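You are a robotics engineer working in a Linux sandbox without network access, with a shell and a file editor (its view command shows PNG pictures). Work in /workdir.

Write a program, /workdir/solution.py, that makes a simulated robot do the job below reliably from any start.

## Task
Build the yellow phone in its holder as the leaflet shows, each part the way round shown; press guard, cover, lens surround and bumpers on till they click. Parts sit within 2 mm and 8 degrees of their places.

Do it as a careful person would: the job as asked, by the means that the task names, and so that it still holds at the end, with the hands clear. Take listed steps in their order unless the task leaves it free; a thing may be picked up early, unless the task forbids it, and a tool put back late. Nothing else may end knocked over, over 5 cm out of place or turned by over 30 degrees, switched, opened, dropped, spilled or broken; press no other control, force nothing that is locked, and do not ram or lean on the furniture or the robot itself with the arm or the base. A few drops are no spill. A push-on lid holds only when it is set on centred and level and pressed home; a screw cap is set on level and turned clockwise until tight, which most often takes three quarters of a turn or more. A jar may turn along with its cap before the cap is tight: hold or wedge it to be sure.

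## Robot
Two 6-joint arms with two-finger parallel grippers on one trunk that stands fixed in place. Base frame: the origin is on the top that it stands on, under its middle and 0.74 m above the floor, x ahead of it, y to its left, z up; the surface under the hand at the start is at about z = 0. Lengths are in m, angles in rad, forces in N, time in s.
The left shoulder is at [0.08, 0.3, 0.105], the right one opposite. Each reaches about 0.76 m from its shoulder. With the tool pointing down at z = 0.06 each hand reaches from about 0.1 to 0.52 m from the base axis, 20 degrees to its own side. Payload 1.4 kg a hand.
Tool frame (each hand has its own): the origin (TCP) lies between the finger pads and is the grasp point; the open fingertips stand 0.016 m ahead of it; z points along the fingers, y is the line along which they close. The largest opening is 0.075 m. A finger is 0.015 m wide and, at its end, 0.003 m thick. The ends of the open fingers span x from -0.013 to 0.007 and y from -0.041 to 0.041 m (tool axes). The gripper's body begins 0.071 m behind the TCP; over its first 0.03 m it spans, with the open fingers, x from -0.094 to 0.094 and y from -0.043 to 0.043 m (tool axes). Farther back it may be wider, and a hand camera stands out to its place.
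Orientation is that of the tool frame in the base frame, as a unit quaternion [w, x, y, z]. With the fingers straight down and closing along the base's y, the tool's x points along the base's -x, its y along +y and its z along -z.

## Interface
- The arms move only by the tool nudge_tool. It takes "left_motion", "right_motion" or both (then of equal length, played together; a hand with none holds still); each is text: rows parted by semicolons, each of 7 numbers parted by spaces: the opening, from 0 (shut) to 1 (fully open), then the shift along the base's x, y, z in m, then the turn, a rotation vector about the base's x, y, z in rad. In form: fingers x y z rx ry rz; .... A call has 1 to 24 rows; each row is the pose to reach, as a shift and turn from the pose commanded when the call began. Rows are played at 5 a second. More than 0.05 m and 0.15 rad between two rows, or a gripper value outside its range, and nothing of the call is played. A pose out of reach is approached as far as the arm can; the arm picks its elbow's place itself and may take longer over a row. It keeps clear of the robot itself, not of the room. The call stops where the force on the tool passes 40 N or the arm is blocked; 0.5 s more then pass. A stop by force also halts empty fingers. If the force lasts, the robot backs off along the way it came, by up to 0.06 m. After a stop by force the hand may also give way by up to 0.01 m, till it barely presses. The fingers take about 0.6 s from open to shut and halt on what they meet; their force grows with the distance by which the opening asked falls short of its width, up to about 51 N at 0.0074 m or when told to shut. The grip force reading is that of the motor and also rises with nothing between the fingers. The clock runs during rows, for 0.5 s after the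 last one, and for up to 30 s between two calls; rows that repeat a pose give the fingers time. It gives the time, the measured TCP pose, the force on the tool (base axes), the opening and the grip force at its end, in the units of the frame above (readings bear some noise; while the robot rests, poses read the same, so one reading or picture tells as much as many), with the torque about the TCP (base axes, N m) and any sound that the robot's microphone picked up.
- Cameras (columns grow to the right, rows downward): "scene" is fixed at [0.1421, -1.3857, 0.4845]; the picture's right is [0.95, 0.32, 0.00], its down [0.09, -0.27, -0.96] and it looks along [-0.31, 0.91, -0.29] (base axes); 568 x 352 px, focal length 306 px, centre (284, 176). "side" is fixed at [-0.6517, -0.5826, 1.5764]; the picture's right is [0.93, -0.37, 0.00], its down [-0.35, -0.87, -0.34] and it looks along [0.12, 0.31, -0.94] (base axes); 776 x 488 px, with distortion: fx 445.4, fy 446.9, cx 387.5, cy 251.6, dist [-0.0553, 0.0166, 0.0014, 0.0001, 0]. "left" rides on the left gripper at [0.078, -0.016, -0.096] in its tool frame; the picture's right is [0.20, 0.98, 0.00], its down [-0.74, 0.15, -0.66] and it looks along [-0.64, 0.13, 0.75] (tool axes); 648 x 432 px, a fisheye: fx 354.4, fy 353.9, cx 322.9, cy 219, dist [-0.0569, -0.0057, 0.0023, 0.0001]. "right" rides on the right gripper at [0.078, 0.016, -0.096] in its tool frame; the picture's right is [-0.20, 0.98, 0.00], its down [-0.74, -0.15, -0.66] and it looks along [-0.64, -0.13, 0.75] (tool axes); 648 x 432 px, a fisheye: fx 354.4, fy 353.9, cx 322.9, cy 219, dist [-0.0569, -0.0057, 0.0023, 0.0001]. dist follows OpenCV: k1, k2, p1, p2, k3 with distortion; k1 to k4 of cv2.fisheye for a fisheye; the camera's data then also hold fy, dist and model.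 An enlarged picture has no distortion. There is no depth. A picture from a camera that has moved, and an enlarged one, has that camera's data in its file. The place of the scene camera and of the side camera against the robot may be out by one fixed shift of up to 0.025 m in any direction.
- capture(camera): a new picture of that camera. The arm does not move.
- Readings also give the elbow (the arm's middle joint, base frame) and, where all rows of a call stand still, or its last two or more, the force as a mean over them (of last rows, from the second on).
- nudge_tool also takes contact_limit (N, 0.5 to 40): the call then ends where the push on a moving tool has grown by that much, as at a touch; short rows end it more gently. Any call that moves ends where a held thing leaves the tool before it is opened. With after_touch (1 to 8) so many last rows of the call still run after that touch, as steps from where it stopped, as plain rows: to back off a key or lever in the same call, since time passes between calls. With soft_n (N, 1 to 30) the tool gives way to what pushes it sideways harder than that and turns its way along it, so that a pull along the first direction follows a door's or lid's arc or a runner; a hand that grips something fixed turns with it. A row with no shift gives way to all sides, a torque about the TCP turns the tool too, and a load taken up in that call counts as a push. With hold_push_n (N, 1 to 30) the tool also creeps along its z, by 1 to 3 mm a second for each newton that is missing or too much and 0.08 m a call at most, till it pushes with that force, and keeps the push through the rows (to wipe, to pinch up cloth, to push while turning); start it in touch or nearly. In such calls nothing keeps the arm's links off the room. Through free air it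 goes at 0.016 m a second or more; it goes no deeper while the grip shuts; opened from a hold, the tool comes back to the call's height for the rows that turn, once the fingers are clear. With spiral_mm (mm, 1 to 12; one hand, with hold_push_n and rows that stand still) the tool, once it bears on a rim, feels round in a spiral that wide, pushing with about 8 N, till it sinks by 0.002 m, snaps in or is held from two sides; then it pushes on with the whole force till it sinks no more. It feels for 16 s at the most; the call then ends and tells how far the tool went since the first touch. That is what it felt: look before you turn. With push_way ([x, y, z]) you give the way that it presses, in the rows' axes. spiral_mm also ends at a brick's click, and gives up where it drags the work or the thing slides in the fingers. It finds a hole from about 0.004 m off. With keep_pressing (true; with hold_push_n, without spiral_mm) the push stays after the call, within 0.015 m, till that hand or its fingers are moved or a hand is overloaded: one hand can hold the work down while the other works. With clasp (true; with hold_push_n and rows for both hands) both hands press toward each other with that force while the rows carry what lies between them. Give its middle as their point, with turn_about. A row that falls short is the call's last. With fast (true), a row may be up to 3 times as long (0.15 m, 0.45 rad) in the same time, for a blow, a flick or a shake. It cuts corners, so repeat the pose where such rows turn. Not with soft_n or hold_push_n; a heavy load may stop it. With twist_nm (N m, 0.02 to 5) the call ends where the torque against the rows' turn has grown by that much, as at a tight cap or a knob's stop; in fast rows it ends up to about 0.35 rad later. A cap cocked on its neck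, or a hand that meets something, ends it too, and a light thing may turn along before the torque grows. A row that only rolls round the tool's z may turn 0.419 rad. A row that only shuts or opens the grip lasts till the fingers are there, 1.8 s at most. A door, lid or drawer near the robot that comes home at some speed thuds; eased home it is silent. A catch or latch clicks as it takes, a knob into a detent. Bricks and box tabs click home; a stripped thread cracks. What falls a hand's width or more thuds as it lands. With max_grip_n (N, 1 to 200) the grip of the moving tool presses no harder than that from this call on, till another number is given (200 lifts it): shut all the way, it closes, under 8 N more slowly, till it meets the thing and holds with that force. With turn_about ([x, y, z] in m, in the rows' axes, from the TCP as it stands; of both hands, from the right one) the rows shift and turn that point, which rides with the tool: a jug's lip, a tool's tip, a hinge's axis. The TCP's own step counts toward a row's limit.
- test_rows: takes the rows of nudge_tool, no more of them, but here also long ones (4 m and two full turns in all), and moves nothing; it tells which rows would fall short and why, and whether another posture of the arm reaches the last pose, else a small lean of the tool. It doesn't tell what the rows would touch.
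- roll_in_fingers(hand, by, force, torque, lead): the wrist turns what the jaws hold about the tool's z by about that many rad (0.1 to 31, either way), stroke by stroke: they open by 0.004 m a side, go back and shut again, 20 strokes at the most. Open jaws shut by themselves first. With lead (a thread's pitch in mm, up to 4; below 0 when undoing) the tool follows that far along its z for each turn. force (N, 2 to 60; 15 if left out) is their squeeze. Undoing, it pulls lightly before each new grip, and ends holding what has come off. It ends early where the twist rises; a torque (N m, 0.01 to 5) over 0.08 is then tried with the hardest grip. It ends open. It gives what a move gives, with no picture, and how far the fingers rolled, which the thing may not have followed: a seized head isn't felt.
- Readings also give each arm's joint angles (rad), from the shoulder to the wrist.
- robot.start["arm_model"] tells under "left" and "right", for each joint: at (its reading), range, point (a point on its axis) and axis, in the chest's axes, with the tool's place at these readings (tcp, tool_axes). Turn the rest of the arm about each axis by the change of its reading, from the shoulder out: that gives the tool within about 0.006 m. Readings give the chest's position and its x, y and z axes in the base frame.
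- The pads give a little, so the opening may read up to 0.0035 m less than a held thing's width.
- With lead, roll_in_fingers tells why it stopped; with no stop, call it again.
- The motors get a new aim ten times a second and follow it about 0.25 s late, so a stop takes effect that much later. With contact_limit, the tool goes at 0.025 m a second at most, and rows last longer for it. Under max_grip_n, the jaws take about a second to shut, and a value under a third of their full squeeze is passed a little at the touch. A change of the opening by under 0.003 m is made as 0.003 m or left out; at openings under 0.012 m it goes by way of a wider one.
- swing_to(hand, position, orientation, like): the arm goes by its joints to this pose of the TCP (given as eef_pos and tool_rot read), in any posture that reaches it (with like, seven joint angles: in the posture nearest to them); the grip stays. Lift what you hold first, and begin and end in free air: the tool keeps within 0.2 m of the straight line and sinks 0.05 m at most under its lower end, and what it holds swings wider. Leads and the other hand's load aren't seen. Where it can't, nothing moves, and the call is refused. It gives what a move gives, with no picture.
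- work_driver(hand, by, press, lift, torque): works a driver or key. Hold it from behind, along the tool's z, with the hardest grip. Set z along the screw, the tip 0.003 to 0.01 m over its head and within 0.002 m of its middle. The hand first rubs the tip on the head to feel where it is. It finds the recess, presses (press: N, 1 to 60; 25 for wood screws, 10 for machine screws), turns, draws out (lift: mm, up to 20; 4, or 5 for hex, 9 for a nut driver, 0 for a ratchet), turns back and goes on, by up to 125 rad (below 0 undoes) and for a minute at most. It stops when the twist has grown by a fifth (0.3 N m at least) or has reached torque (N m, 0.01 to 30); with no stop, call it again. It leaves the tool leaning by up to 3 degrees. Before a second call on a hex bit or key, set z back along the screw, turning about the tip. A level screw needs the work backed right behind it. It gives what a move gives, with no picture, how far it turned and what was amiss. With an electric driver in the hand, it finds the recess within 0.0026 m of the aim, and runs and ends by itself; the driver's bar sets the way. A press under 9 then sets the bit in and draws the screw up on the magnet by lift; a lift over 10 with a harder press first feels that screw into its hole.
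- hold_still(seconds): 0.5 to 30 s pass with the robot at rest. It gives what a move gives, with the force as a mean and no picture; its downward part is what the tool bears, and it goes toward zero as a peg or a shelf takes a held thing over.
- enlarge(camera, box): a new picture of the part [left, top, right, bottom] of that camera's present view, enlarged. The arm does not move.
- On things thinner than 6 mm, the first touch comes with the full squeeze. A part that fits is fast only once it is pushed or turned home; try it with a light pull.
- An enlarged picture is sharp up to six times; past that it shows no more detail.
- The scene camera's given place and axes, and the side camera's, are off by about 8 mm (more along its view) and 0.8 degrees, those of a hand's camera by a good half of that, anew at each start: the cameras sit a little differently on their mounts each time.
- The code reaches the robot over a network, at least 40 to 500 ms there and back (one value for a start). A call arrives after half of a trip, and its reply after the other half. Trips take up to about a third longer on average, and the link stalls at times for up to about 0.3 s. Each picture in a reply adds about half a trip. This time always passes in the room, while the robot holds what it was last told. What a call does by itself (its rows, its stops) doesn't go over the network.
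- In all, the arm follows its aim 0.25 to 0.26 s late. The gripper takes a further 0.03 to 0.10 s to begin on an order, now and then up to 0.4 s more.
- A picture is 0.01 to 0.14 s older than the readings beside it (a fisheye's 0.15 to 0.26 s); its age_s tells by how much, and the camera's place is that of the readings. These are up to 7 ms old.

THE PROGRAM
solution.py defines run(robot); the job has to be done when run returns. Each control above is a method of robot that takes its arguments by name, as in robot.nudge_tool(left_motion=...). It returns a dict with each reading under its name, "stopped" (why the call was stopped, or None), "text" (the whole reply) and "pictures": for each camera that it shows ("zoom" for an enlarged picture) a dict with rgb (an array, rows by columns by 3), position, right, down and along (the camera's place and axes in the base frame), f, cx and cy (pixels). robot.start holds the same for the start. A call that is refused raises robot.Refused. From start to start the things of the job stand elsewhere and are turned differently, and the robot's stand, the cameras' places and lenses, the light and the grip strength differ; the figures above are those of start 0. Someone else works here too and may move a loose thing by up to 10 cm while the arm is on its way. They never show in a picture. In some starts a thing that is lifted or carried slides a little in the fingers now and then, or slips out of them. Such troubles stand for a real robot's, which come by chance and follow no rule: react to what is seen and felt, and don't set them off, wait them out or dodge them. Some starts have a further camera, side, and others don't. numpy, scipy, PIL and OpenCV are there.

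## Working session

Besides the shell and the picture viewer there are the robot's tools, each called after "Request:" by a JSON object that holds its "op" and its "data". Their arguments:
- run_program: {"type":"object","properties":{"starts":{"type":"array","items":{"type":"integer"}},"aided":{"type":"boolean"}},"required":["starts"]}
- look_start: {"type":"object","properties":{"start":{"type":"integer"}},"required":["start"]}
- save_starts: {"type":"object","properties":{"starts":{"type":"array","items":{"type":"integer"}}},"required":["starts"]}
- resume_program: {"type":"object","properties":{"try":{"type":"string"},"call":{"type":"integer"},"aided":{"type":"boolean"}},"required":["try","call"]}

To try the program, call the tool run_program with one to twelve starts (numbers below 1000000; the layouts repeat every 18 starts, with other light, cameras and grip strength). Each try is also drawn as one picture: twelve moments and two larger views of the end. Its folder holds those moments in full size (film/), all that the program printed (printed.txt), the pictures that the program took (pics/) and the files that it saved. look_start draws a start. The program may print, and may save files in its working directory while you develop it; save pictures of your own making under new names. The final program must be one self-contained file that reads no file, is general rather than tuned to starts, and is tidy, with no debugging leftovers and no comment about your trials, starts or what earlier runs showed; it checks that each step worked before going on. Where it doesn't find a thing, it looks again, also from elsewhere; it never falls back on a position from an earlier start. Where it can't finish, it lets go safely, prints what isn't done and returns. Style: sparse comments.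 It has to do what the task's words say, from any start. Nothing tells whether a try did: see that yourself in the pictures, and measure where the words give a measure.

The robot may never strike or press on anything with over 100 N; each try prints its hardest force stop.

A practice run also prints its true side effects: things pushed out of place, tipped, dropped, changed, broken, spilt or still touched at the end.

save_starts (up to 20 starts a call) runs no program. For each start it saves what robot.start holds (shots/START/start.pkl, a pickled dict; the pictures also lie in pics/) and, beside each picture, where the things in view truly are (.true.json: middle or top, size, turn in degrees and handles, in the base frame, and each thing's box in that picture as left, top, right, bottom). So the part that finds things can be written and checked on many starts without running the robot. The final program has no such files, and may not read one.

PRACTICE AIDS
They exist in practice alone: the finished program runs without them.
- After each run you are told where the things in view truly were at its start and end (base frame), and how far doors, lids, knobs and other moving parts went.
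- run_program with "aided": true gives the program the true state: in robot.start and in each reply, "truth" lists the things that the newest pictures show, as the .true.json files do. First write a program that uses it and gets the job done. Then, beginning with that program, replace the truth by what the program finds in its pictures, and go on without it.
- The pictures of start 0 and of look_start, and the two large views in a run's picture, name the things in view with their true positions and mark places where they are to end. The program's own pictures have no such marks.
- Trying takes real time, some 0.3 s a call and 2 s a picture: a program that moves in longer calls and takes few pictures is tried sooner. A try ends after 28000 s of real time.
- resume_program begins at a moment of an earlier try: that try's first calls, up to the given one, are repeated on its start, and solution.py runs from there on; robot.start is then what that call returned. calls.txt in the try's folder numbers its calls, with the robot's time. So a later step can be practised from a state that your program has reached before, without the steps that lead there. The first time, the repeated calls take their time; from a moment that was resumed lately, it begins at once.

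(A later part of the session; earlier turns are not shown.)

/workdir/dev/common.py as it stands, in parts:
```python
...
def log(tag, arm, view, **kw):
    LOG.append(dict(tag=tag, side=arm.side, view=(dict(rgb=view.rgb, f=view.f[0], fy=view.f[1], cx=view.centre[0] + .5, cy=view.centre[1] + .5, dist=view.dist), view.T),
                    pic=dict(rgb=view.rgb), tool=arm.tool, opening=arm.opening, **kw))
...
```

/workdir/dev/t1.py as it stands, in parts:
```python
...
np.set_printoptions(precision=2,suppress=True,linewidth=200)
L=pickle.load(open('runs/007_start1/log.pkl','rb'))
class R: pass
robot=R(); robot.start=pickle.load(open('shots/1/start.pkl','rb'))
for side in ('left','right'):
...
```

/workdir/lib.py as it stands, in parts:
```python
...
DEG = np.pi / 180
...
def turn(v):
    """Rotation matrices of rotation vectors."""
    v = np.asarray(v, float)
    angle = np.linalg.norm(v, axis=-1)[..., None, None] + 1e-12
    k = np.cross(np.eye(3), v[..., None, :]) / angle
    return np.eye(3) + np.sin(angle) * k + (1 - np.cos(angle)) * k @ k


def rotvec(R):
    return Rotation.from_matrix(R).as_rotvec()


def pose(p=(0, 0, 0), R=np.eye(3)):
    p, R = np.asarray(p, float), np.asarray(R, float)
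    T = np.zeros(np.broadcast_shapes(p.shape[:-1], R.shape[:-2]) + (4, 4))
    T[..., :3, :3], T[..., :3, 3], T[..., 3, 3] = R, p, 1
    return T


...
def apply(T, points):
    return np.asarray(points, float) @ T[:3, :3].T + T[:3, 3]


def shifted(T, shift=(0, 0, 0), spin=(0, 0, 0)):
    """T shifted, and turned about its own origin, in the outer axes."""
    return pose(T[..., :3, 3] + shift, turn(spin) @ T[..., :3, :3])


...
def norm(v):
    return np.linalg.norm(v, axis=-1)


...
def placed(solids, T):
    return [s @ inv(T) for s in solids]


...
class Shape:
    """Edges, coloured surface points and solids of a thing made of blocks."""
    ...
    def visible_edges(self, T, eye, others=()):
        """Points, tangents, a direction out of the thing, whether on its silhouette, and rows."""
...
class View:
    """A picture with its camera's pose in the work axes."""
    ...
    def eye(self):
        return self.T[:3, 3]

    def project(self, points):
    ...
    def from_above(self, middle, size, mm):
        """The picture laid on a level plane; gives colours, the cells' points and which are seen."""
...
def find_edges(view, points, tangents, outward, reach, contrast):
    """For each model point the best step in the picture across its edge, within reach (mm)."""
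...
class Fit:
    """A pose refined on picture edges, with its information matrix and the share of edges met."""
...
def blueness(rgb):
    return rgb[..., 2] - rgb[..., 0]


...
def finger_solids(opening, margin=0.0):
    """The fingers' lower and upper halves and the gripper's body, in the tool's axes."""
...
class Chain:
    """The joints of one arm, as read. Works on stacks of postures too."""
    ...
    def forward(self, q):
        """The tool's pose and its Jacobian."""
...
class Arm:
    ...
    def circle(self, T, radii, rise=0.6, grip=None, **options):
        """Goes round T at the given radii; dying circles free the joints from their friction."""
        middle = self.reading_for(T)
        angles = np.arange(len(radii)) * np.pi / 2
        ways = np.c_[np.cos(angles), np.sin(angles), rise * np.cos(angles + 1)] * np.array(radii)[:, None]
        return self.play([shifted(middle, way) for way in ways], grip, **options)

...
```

View /workdir/pics/b.png

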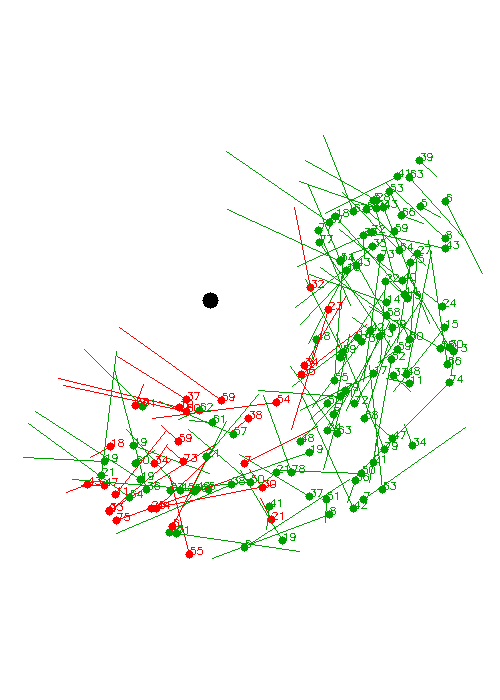

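View /workdir/pics/a.jpg

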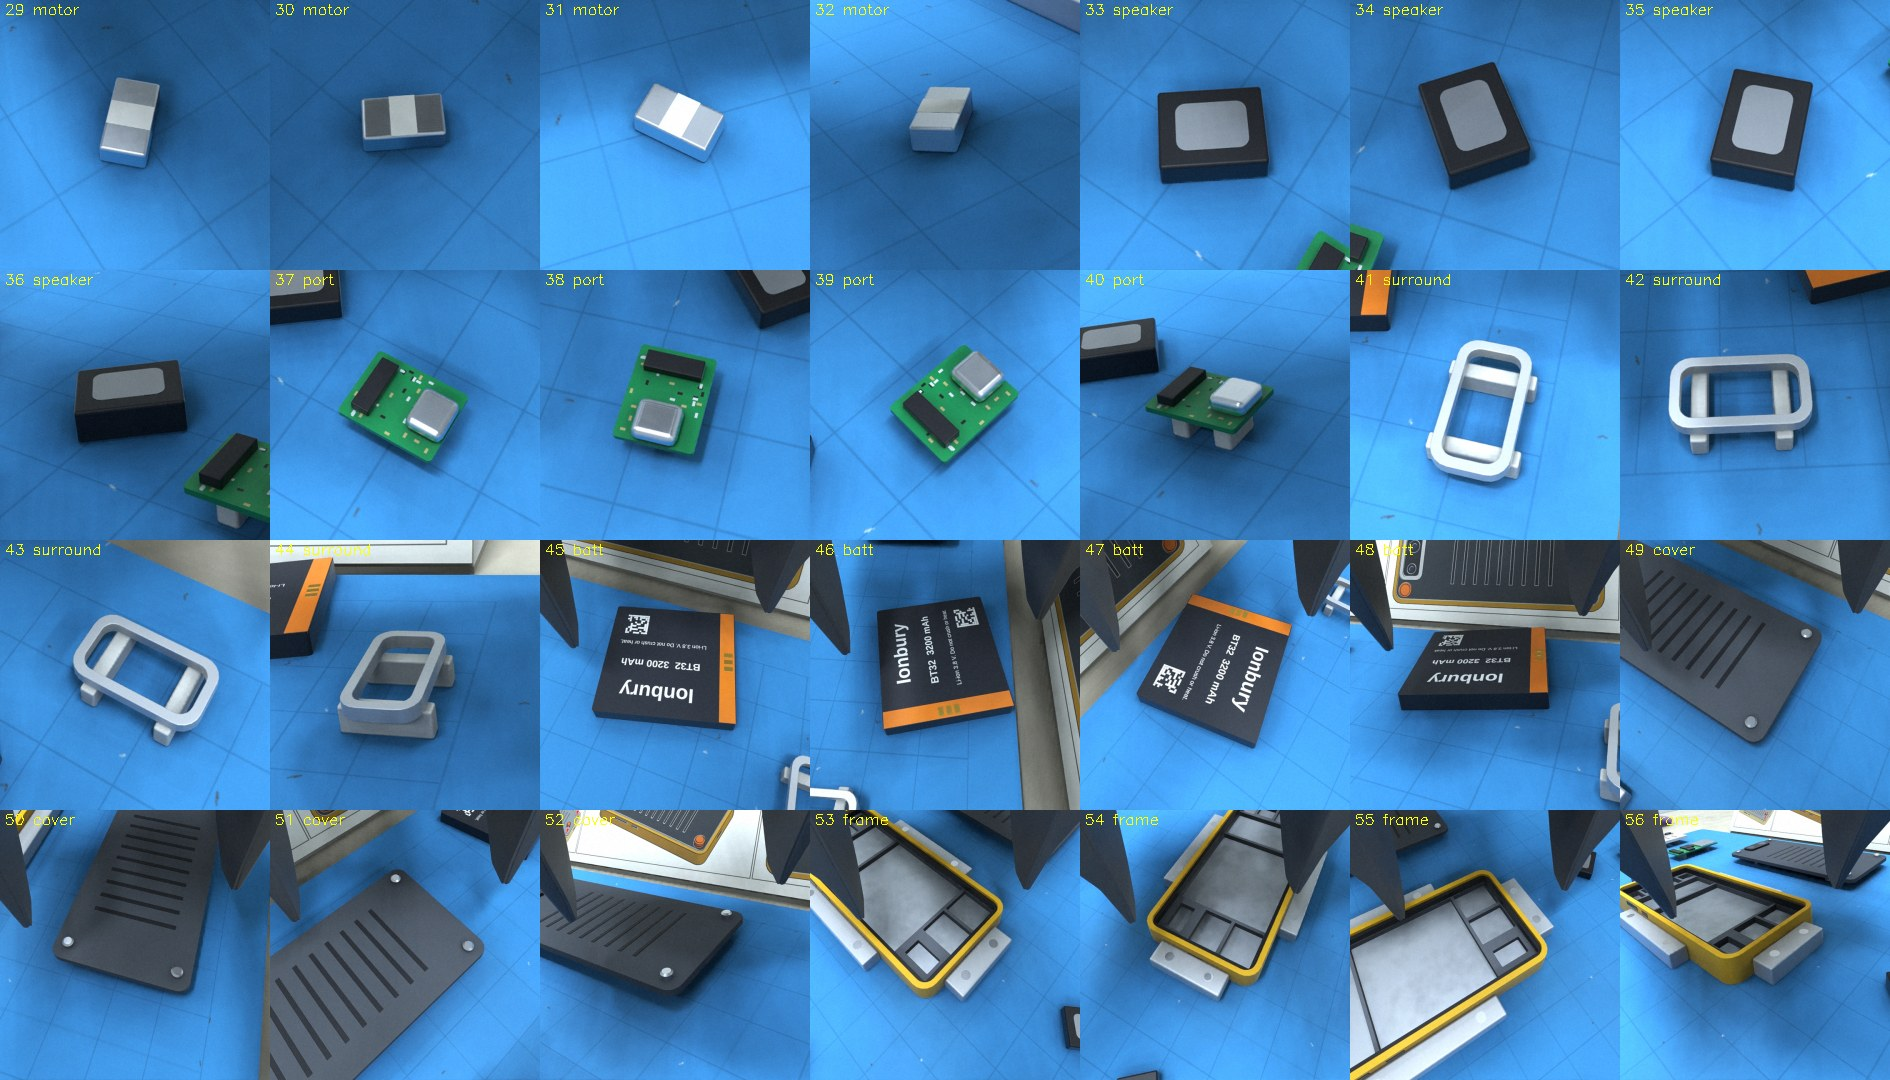

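```bash
cd /workdir && cat > dev/t2.py <<'E'
import sys,pickle,re; sys.path.insert(0,'/workdir')
from lib import *
np.set_printoptions(precision=2,suppress=True,linewidth=200)
res=pickle.load(open('runs/012_start1/reach.pkl','rb'))
c=Chain(pickle.load(open('shots/1/start.pkl','rb')),'left')
for qs,t in res:
    T=c.forward(qs[-1])[0]; cam=apply(T,[80,-16,-112])
    if norm(cam[:2]-[60,300])<75 or ('would meet' not in t and T[0,3]>135): continue
    if T[0,3]<70: continue
    print('BAD' if 'would meet' in t else 'ok ',T[:3,3].round(),cam.round(),qs[-1],re.sub(r'left hand would fall short: |the arm would meet the robot.s body|of the arm','',t)[:110] if 'meet' in t else '')
E
python3 dev/t2.py | sort
```

```text
BAD [ 72. 200.  59.] [-30. 272. 119.] [ 1.92 -0.93  2.54  1.32  2.03  1.12] row 6 (row 6: ; short by 0.027 m and 0.192 rad; no clear posture reaches the last pose from here)
BAD [ 95. 136.   7.] [167. 173. 119.] [ 1.61 -0.3   2.49  0.95  1.57 -1.25] row 6 (row 6: ; short by 0.026 m and 2.391 rad; another posture  reaches the last pose)
BAD [ 98. 182.  39.] [ 80. 167. 175.] [ 0.66 -0.01  2.33  1.24  1.3   0.53] row 6 (row 6: ; short by 0.013 m and 0.035 rad; no clear posture reaches the last pose from here; it does with
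BAD [112. 112.  30.] [ 99. 131. 167.] [ 1.47  0.4   1.88  1.35  1.7  -0.23] row 6 (row 6: ; short by 0.012 m and 0.07 rad; no clear posture reaches the last pose from here; it does with 
BAD [121.  81.  22.] [111. 101. 159.] [ 1.49  0.51  1.75  1.35  1.74 -0.32] row 6 (row 6: ; short by 0.018 m and 0.105 rad; no clear posture reaches the last pose from here; it does with
BAD [126. 198.  55.] [  2. 181. 115.] [ 1.4  -0.72  2.51  1.27  2.06  1.38] row 6 (row 6: ; short by 0.021 m and 0.105 rad; no clear posture reaches the last pose from here; it does with
BAD [151. 225.  36.] [216. 275. 148.] [ 1.07 -0.67  2.56  1.25  1.57 -1.62] row 6 (row 6: ; short by 0.032 m and 4.677 rad; no clear posture reaches the last pose from here; it does with
BAD [155. 235.  34.] [197. 305. 146.] [ 0.98 -0.62  2.55  1.21  1.57 -1.32] row 6 (row 6: ; short by 0.03 m and 0.419 rad; no clear posture reaches the last pose from here; it does with 
BAD [161. 313.  32.] [144. 392. 144.] [ 0.3  -0.68  2.58  1.24  1.57 -1.26] row 5, 6 (row 5: ; short by 0.01 m and 0.14 rad; no clear posture reaches the last pose from here; it does wit
BAD [178. 290.  24.] [142. 171.  83.] [ 0.5  -0.62  2.6   1.21  2.07  1.66] row 5, 6 (row 5: ; short by 0.005 m and 0.017 rad; no clear posture reaches the last pose from here; it does w
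ok  [ 82. 115.  38.] [-34.  67.  98.] [ 1.7  -0.18  2.28  1.24  2.03  2.02] 
ok  [ 84. 165.  57.] [  9. 198. 169.] [ 1.21 -0.38  2.34  1.19  1.57  0.6 ] 
ok  [101. 117.  51.] [ 39. 170. 163.] [ 1.27 -0.14  2.19  1.09  1.57  0.36] 
ok  [119.  94.  41.] [117.  71. 178.] [ 0.68 -0.15  2.42  0.97  1.08  1.36] 
ok  [126. 128.  22.] [109. 113. 159.] [0.76 0.23 2.14 1.18 1.27 0.61] 
ok  [133.  60.  20.] [ 91. 130. 132.] [1.27 0.15 2.03 0.97 1.57 0.04] 
ok  [94. 52.  7.] [199. 120.  67.] [ 1.24 -0.05  2.3   0.83  1.07 -1.44] 
```

```bash
cd /workdir && cat > dev/crop.py <<'E'
import cv2,numpy as np,pickle,sys
L=pickle.load(open(sys.argv[1]+'/log.pkl','rb')); cols=int(sys.argv[2]); S=int(sys.argv[3]); a=[]
for w in sys.argv[4:]:
    i,*c=w.split(':'); i=int(i); im=L[i]['pic']['rgb'][::-1,::-1,::-1]
    if c:
        h=int(c[0]); u,v=(int(c[1]),int(c[2])) if len(c)>1 else (324,324); im=im[max(v-h,0):v+h,max(u-h,0):u+h]
    k=S/max(im.shape[:2]); im=cv2.resize(im,None,fx=k,fy=k,interpolation=cv2.INTER_AREA if k<1 else cv2.INTER_CUBIC)
    c=np.zeros((S,S,3),np.uint8); c[:im.shape[0],:im.shape[1]]=im[:S,:S]
    cv2.putText(c,'%d %s'%(i,L[i]['tag']),(4,14),0,0.5,(0,255,255),1); a.append(c)
while len(a)%cols: a.append(a[0]*0)
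cv2.imwrite('/workdir/pics/a.jpg',np.vstack([np.hstack(a[i:i+cols]) for i in range(0,len(a),cols)]),[1,88])
E
python3 dev/crop.py runs/012_start1 4 450 3:130 13:150 22:110 8:110 17 21 28 25
```

```text
(no output)
```

View /workdir/pics/a.jpg

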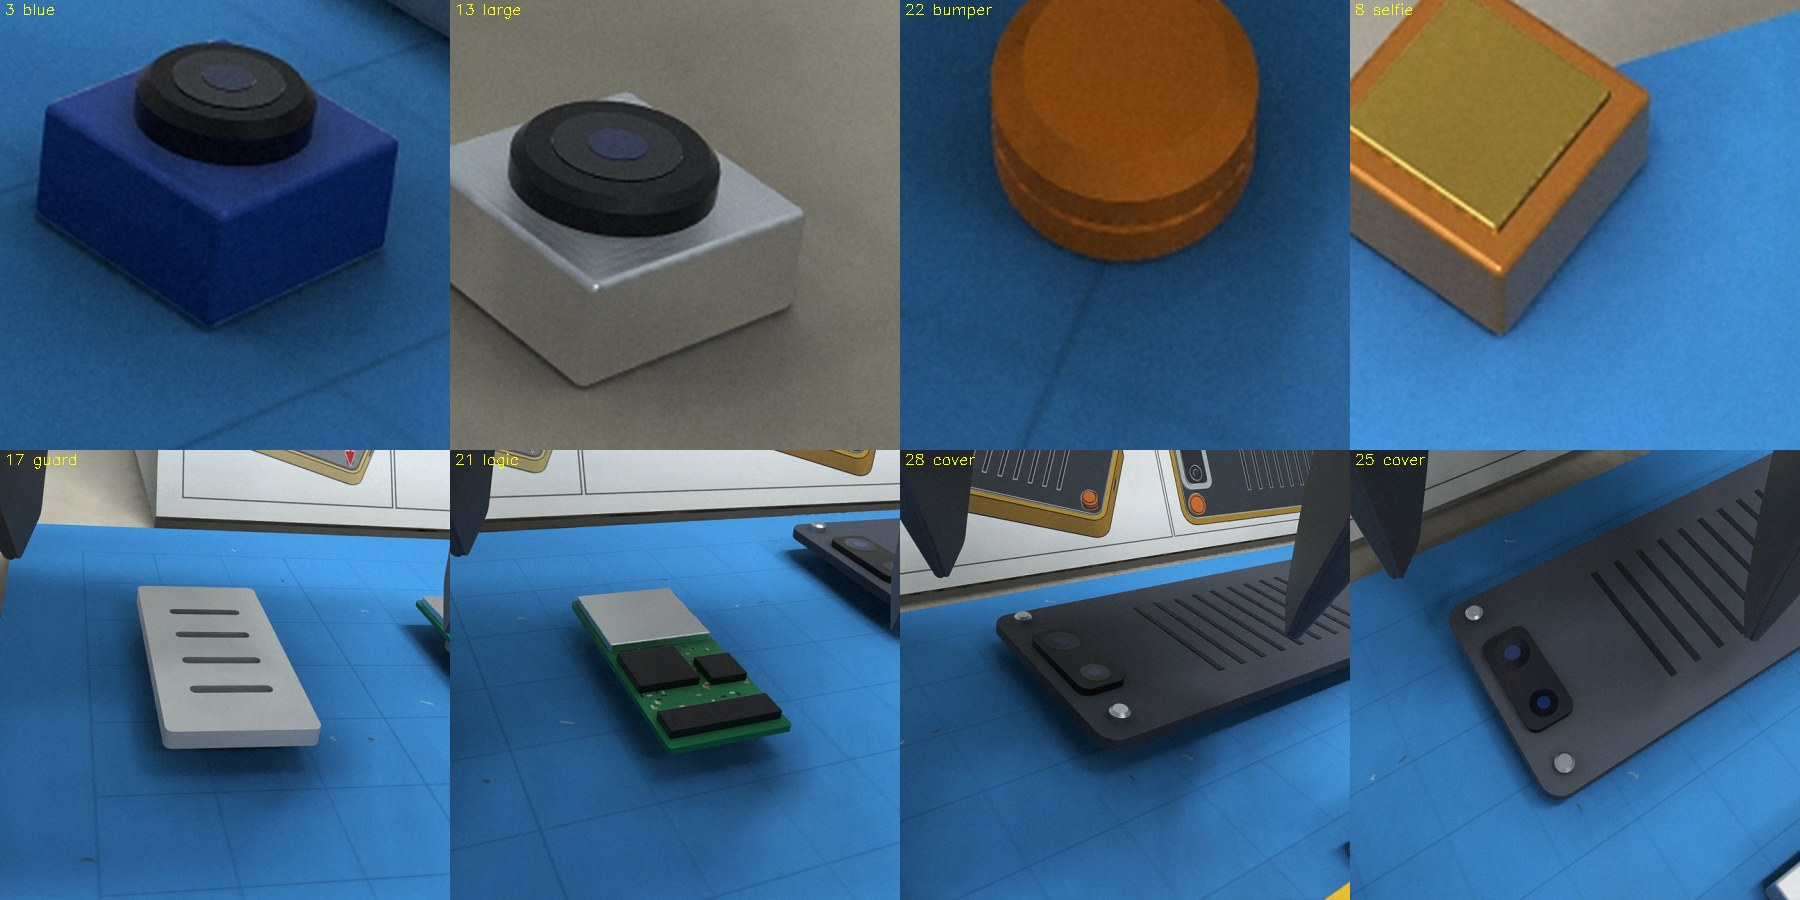

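```bash
cd /workdir && cat > dev/fitparts.py <<'E'
import sys,pickle; sys.path.insert(0,'/workdir')
from lib import *
np.set_printoptions(precision=2,suppress=True,linewidth=200)
L=pickle.load(open('runs/012_start1/log.pkl','rb'))
B=Block
def cam(s,h,d,H): return [B((s,s),(0,h),1,bevel=.3),B((d,d),(h,H),1,corner=d/2,bevel=.6)]
M=dict(
 blue=(-177,9,dict(h=6,d=9,H=8),lambda h,d,H:cam(12,h,d,H)),
 large=(-129,0,dict(h=6,d=12,H=8),lambda h,d,H:cam(15,h,d,H)),
 selfie=(-56,9,dict(h=5.6,d=7.5,H=6),lambda h,d,H:[B((10,10),(0,h),1,bevel=.3),B((d,d),(h,H),1)]),
 ear=(110,9,dict(w=10,h=6,a=5,b=10),lambda w,h,a,b:[B((w,15),(0,h),1,bevel=.3),B((a,b),(h,h),1,corner=a/2-.01)]),
 motor=(45,9,dict(w=9,h=6,a=8.4,b=5),lambda w,h,a,b:[B((w,16),(0,h),1,bevel=.4),B((a,b),(h,h),1)]),
 speaker=(127,9,dict(w=16.6,h=7,a=10,b=14),lambda w,h,a,b:[B((w,21),(0,h),1,bevel=.3),B((a,b),(h,h),1,corner=2)]),
 bumper=(0,9,dict(h=6),lambda h:[B((10,10),(0,h),1,corner=5,bevel=.6)]),
 port=(-90,16,dict(w=16,h=1,a=9,b=7,y=-5.5,H=4,a2=13,b2=4,y2=7,H2=3),lambda w,h,a,b,y,H,a2,b2,y2,H2:[B((w,21),(0,h),1,corner=1),B((a,b),(h,H),1,at=(0,y),corner=1.2,bevel=.8),B((a2,b2),(h,H2),1,at=(0,y2))]),
 logic=(-90,16,dict(w=25,h=1,a=20,b=22,x=15,H=3,a2=5,b2=21,x2=-22,H2=3,a3=12,x3=-4,y3=4,H3=2.5,a4=8,x4=-8,y4=-7),lambda w,h,a,b,x,H,a2,b2,x2,H2,a3,x3,y3,H3,a4,x4,y4:[B((54.6,w),(0,h),1,corner=1),B((a,b),(h,H),1,at=(x,0)),B((a2,b2),(h,H2),1,at=(x2,0)),B((a3,a3),(h,H3),1,at=(x3,y3)),B((a4,a4),(h,H3),1,at=(x4,y4))]),
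 guard=(-90,16,dict(w=28,h=4,c=2,p=10,a=2.4,b=16),lambda w,h,c,p,a,b:[B((55,w),(0,h),1,corner=c)]+[B((a,b),(h,h),1,at=(p*k,0),corner=a/2-.01) for k in(-1.5,-.5,.5,1.5)]),
 surround=(-90,16,dict(w=19,h=4,c=5,a=29,b=14,c2=3),lambda w,h,c,a,b,c2:[B((34,w),(0,h),1,corner=c),B((a,b),(h,h),1,corner=c2)]),
 batt=(104,9,dict(w=54.6,h=8,b=6),lambda w,h,b:[B((w,60),(0,h),1,bevel=.3),B((w-.6,b),(h,h),1,at=(0,29.7-b/2))]),
 cover=(-90,16,dict(l=134,h=3,c=5,a=28,b=13,y=55,x=0,H=6,sx=23.5,sy=61,d=5,sh=5),lambda l,h,c,a,b,y,x,H,sx,sy,d,sh:[B((59.4,l),(0,h),1,corner=c),B((a,b),(h,H),1,at=(x,y),corner=3)]+[B((d,d),(h,sh),1,at=(i*sx,j*sy),corner=d/2-.01,bevel=.4) for i in(1,-1) for j in(1,-1)]),
)
con=lambda i,o:norm(i-o)
ims=[]
for name in sys.argv[1:] or M:
    yaw,z,par,make=M[name]; items=[l for l in L if l['tag']==name]; views=[View(*l['view']) for l in items]
    p0=np.array(list(par.values()),float)+0.0013; p=p0.copy()
    def shape(p): return Shape(make(*p),step=.97,patch=9)
    S=shape(p); Ts=[]
    for l,v in zip(items,views):
        P=l['P'] if name!='cover' else np.array([110,0,0])
        def edges(T):
            a=S.visible_edges(T,v.eye,placed(finger_solids(75,1),l['tool'])); return a[0],a[1],a[2],np.where(a[3],1,.5),con
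        fits=[Fit(v,edges,pose((P[0]+dx,P[1]+dy,z),turn(Z*(yaw+90)*DEG)),[5,5,1.5,.5*DEG,.5*DEG,5*DEG],(3,2,1.5,1,.6)) for dx in(-3,0,3) for dy in(-3,0,3)]
        Ts.append(max(fits,key=lambda f:f.support).T)
    T0=[t.copy() for t in Ts]
    for reach in (1.5,1.2,1,.8,.6,.5,.4,.3,.3):
        S=shape(p); Sd=[shape(p+1e-4*e) for e in np.eye(len(p))]; A=[];b=[];W=[]
        for k,(l,v,T) in enumerate(zip(items,views,Ts)):
            hand=placed(finger_solids(75,1),l['tool'])
            P,Tn,O,rim,rows=S.visible_edges(T,v.eye,hand); f,n,st,seen,sc=find_edges(v,P,Tn,O,reach,con)
            uv=v.project(P); J=np.zeros((len(P),len(p)+6*len(Ts)))
            for j,s in enumerate(Sd):
                P2,_,_,_,r2=s.visible_edges(T,v.eye,hand)
                if len(r2)==len(rows) and (r2==rows).all(): J[:,j]=((v.project(P2)-uv)*n).sum(1)/sc/1e-4
            sl=np.stack([((v.project(P+.01*e)-uv)*n).sum(1) for e in np.eye(3)],1)/.01/sc
            J[:,len(p)+6*k:len(p)+6*k+6]=np.hstack([sl,np.cross(P-T[:3,3],sl)])
            m=((f-uv)*n).sum(1)/sc; sg=max(reach/4,.05); A.append(J);b.append(m);W.append(np.clip((st-5)/20,0,1)/(1+(m/1.5/sg)**2)/(3*sg)**2)
        A=np.vstack(A);b=np.concatenate(b);W=np.concatenate(W)
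        K=np.r_[np.ones(len(p))/1.5**2,np.tile(np.array([5,5,1.5,.3*DEG,.3*DEG,5*DEG])**-2,len(Ts))]
        pr=np.r_[p0-p,np.concatenate([np.r_[0,0,z-T[2,3],-rotvec(T[:3,:3]@turn(-Z*np.arctan2(T[1,0],T[0,0])))[:2],0] for T in Ts])]
        d=np.linalg.solve(A.T*W@A+np.diag(K),A.T@(W*b)+K*pr); p=p+d[:len(p)]
        Ts=[shifted(T,*d[len(p)+6*k:len(p)+6*k+6].reshape(2,3)) for k,T in enumerate(Ts)]
    print(name,{k:round(float(v),2) for k,v in zip(par,p)},'res %.3f'%np.median(abs(b[W>0])),[T[:3,3].round(1).tolist() for T in Ts])
    S=shape(p)
    for k in (0,-1):
        v=views[k]; im=v.rgb[:,:,::-1].copy(); uv=v.project(S.visible_edges(Ts[k],v.eye)[0])
        c=np.clip(uv,0,647); c0=(c.min(0)+c.max(0))/2; h=(c.max(0)-c.min(0)).max()/2+15; s=160/h
        im=cv2.warpAffine(im,np.array([[s,0,160-c0[0]*s],[0,s,160-c0[1]*s]]),(320,320))
        for u in (uv-c0)*s+160: cv2.circle(im,tuple((u*8).astype(int)),7,(255,0,255),-1,cv2.LINE_AA,3)
        ims.append(im[::-1,::-1])
while len(ims)%6: ims.append(ims[0]*0)
cv2.imwrite('pics/a.jpg',np.vstack([np.hstack(ims[i:i+6]) for i in range(0,len(ims),6)]))
E
python3 dev/fitparts.py
```

```text
blue {'h': 6.44, 'd': 8.43, 'H': 8.53} res 0.042 [[2.1, 106.2, 8.3], [1.9, 107.3, 7.8], [0.8, 105.4, 8.7], [3.9, 104.2, 8.4]]
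large {'h': 5.82, 'd': 11.18, 'H': 7.84} res 0.039 [[126.5, 295.5, -2.2], [125.7, 295.6, -2.4], [126.8, 293.2, -2.3], [128.1, 294.5, -1.1]]
selfie {'h': 5.65, 'd': 8.46, 'H': 7.19} res 0.050 [[10.2, 249.2, 8.5], [9.1, 249.2, 9.4], [10.2, 247.4, 8.8]]
ear {'w': 9.95, 'h': 5.58, 'a': 5.18, 'b': 10.18} res 0.047 [[-40.4, 159.8, 9.3], [-40.5, 161.5, 8.5], [-40.9, 158.8, 8.4]]
motor {'w': 9.02, 'h': 5.38, 'a': 8.94, 'b': 5.14} res 0.045 [[-91.0, -45.3, 9.3], [-91.2, -45.8, 9.9], [-89.8, -47.5, 8.3], [-90.5, -44.9, 10.2]]
speaker {'w': 16.3, 'h': 7.15, 'a': 10.23, 'b': 14.27} res 0.043 [[8.8, -132.3, 7.7], [7.8, -131.0, 7.0], [9.0, -134.0, 7.2], [10.5, -130.4, 7.9]]
bumper {'h': 7.24} res 0.119 [[-108.6, 57.7, 10.0], [-108.5, 58.6, 10.0], [-109.8, 57.2, 10.2]]
port {'w': 16.21, 'h': 1.02, 'a': 8.06, 'b': 6.83, 'y': -6.0, 'H': 4.38, 'a2': 12.02, 'b2': 4.0, 'y2': 6.47, 'H2': 2.91} res 0.035 [[-6.1, -170.8, 15.6], [-6.8, -169.0, 14.6], [-7.0, -171.4, 15.8], [-5.9, -169.4, 16.7]]
logic {'w': 25.5, 'h': 0.07, 'a': 22.29, 'b': 23.37, 'x': 15.88, 'H': 1.73, 'a2': 6.05, 'b2': 23.09, 'x2': -21.87, 'H2': 1.78, 'a3': 12.71, 'x3': -4.44, 'y3': 5.02, 'H3': 1.69, 'a4': 8.13, 'x4': -7.6, 'y4': -7.61} res 0.050 [[79.7, 135.8, 14.2], [78.3, 138.5, 13.3], [77.7, 134.3, 14.3], [81.0, 134.5, 15.6]]
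guard {'w': 28.13, 'h': 3.48, 'c': 1.59, 'p': 10.03, 'a': 2.34, 'b': 15.96} res 0.013 [[78.3, 206.3, 14.8], [77.3, 207.3, 14.4], [77.8, 205.7, 15.4], [79.5, 206.4, 15.6]]
surround {'w': 18.79, 'h': 3.45, 'c': 5.21, 'a': 28.93, 'b': 13.8, 'c2': 3.34} res 0.022 [[93.1, -215.4, 13.9], [91.9, -213.7, 14.4], [92.4, -216.4, 13.4], [93.9, -213.5, 14.6]]
batt {'w': 54.52, 'h': 7.57, 'b': 6.74} res 0.031 [[132.8, -146.9, 7.3], [132.6, -147.7, 8.2], [132.8, -148.8, 6.6], [131.7, -147.2, 7.4]]
cover {'l': 134.25, 'h': 2.82, 'c': 5.26, 'a': 27.98, 'b': 12.94, 'y': 55.27, 'x': 0.01, 'H': 4.96, 'sx': 23.67, 'sy': 60.19, 'd': 4.76, 'sh': 4.67} res 0.033 [[109.2, 3.3, 13.5], [109.3, 2.3, 12.9], [108.8, 2.2, 14.2], [111.0, 0.7, 13.9], [109.6, 1.4, 14.3], [108.4, 1.2, 14.4], [108.9, -0.4, 13.1], [113.3, 5.8, 9.9]]
```

View /workdir/pics/a.jpg

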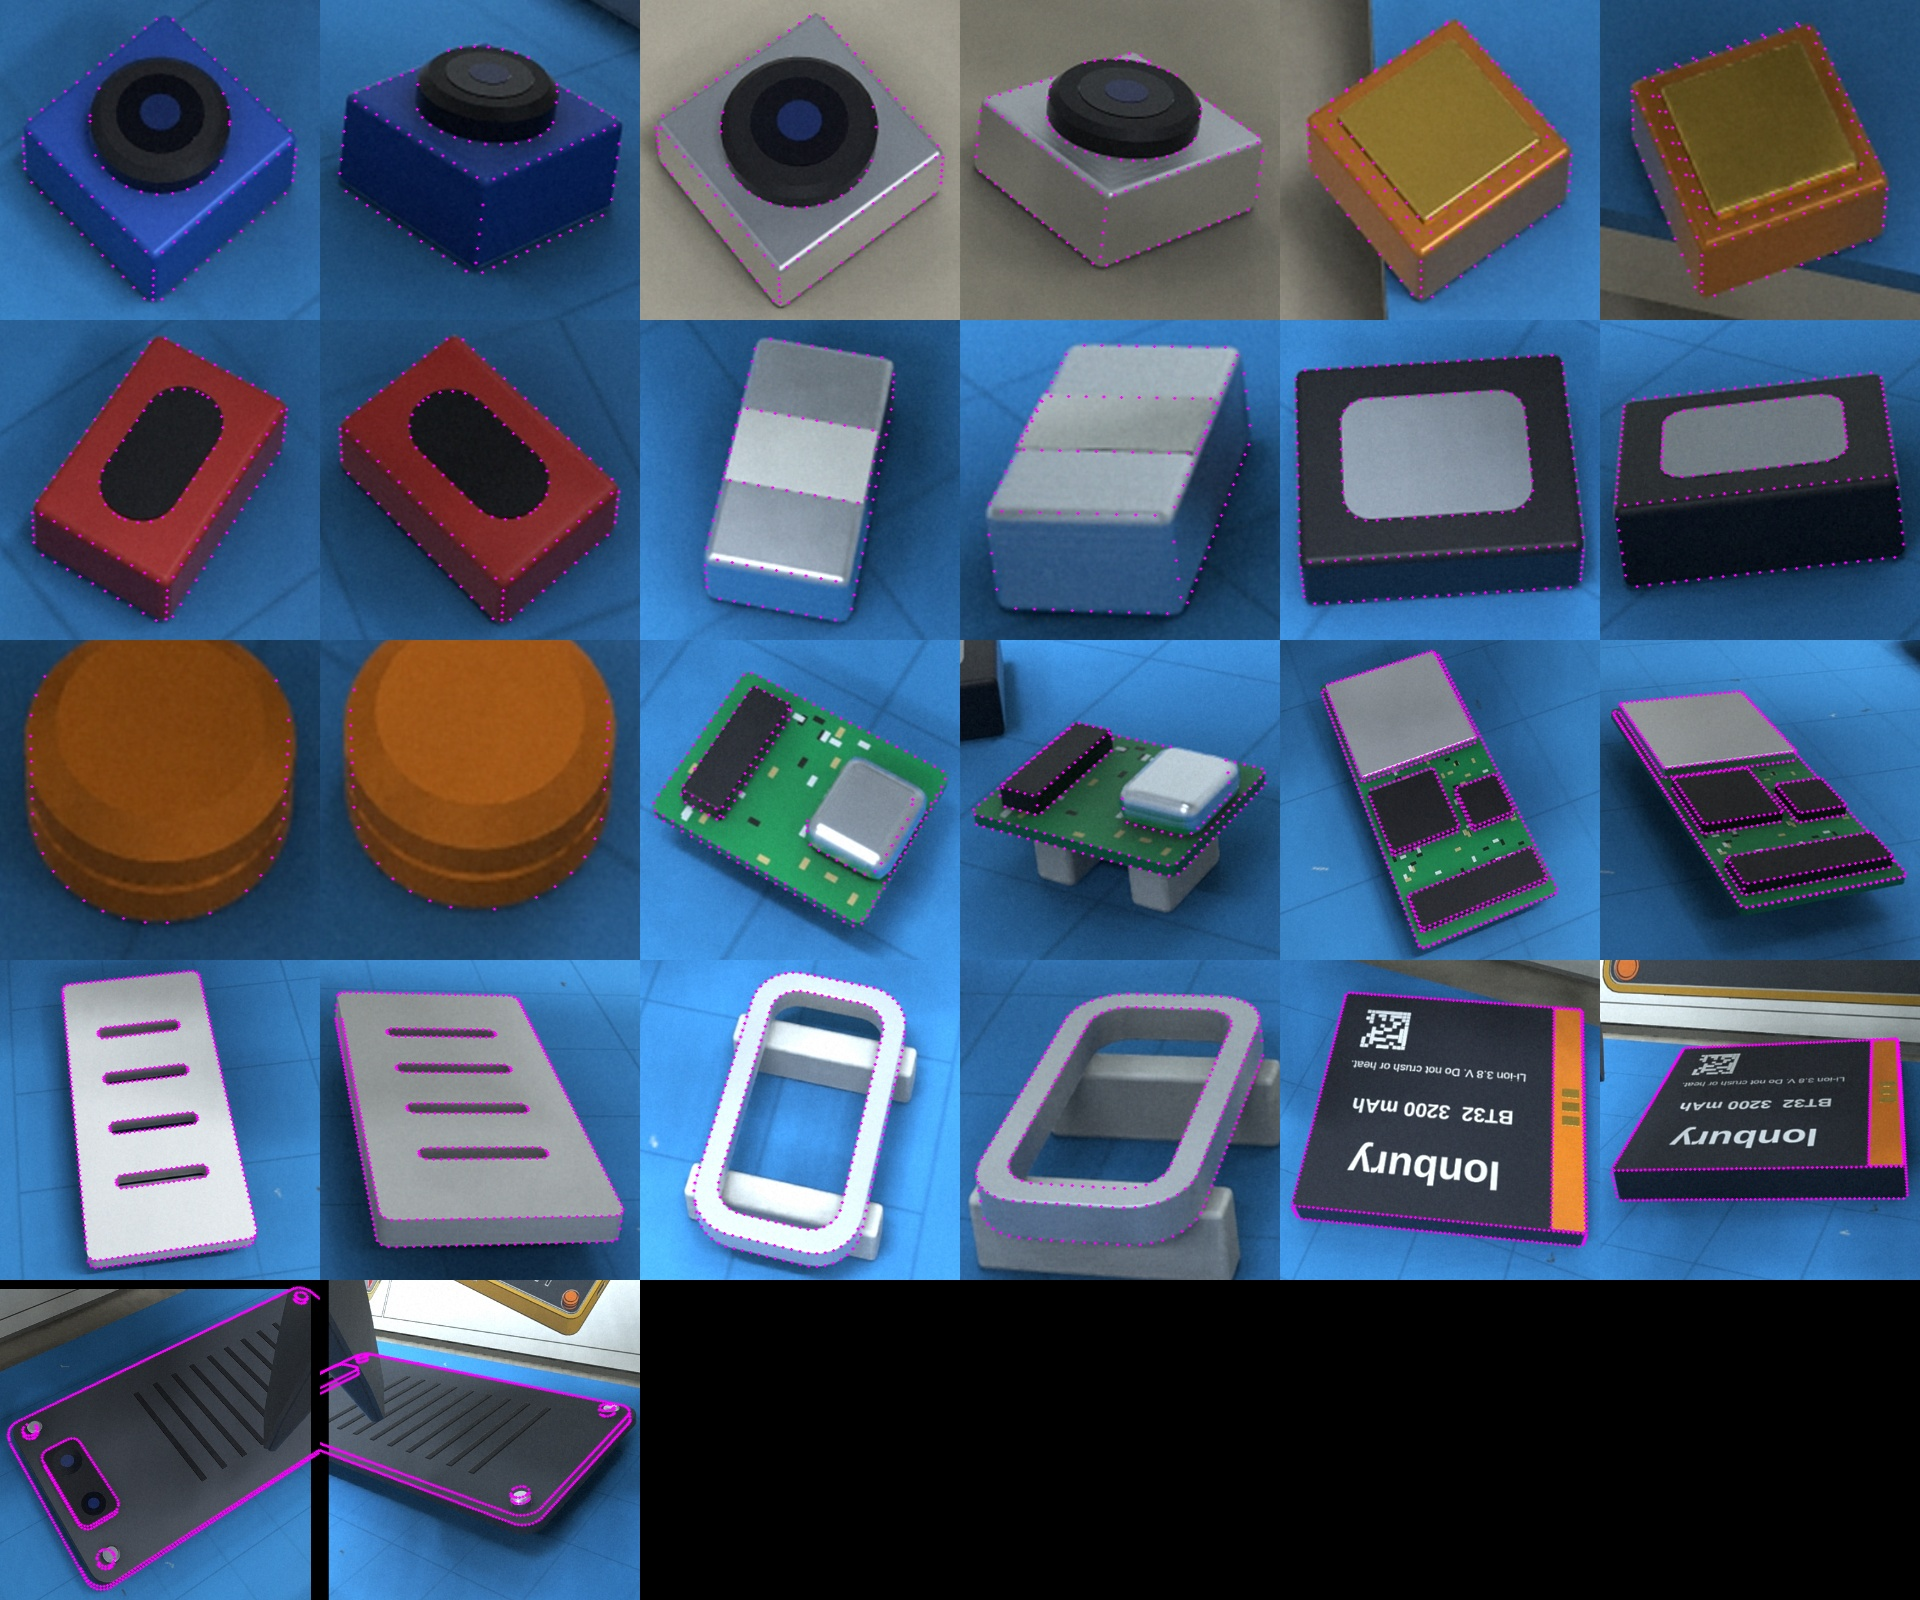

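```bash
cd /workdir && cat > dev/t3.py <<'E'
import sys,pickle; sys.path.insert(0,'/workdir')
from lib import *
np.set_printoptions(precision=2,suppress=True,linewidth=200)
L=pickle.load(open('runs/012_start1/log.pkl','rb'))
ims=[]
for i in (14,18,45,41,53,55,22,7):
    l=L[i]; v=View(*l['view']); c=np.r_[l['P'][:2].round(-1),9]
    im,P,seen=v.from_above(c,(120,120),0.25)
    g=im[...,2]; hp=(g-cv2.GaussianBlur(g,(0,0),6))/(cv2.GaussianBlur(g,(0,0),6)+5)
    m=seen&(blueness(im)>40); m=cv2.erode(m.astype(np.uint8),np.ones((25,25)))>0
    for ax in (0,1):
        prof=(hp*m).sum(1-ax)/np.maximum(m.sum(1-ax),60); co=P[:,0,0] if ax==0 else P[0,:,1]
        from scipy.signal import find_peaks
        k,_=find_peaks(-prof,height=0.008,distance=10); print(i,'xy'[ax],[(float(co[j]),round(float(-prof[j]),3)) for j in k])
    ims.append(np.clip(128+hp*1200*seen,0,255).astype(np.uint8)[::-1,::-1])
cv2.imwrite('pics/a.jpg',np.vstack([np.hstack(ims[:4]),np.hstack(ims[4:])]))
E
python3 dev/t3.py
```

```text
14 x [(47.75, 0.058), (67.5, 0.036), (87.25, 0.037), (107.0, 0.031), (127.0, 0.031)]
14 y [(151.75, 0.035), (172.0, 0.082), (191.25, 0.05), (211.25, 0.052), (231.5, 0.067)]
18 x [(48.75, 0.073), (68.75, 0.048), (88.5, 0.039), (108.25, 0.039), (128.25, 0.056)]
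18 y [(91.75, 0.026), (111.5, 0.031), (131.25, 0.034), (151.0, 0.027), (171.5, 0.092)]
45 x [(87.25, 0.046), (107.5, 0.027), (127.5, 0.04), (147.25, 0.028)]
45 y [(-209.0, 0.065), (-189.25, 0.05), (-169.5, 0.077), (-149.75, 0.068), (-130.0, 0.061), (-110.0, 0.044)]
41 x [(65.0, 0.021), (86.75, 0.027), (106.5, 0.033), (126.75, 0.041)]
41 y [(-231.0, 0.044), (-211.0, 0.052), (-191.0, 0.065), (-179.5, 0.009)]
53 x [(-51.25, 0.048), (-43.5, 0.008), (-31.25, 0.057), (-11.25, 0.05), (8.75, 0.047), (28.75, 0.043), (48.75, 0.035)]
53 y [(-89.5, 0.023), (-70.0, 0.026), (-50.25, 0.02), (-35.25, 0.02), (-30.25, 0.013)]
55 x [(-50.75, 0.061), (-30.75, 0.052), (-10.75, 0.033), (-5.0, 0.018), (9.25, 0.046), (29.25, 0.038), (49.0, 0.03)]
55 y [(-90.5, 0.021), (-71.0, 0.042), (-51.0, 0.038), (-31.0, 0.041), (-11.0, 0.016), (8.75, 0.012)]
22 x [(-129.75, 0.083), (-109.5, 0.093), (-89.25, 0.076)]
22 y [(26.25, 0.024), (46.5, 0.034), (67.0, 0.028)]
7 x [(-12.0, 0.02), (7.75, 0.037), (27.75, 0.029), (34.5, 0.014)]
7 y [(232.5, 0.069)]
```

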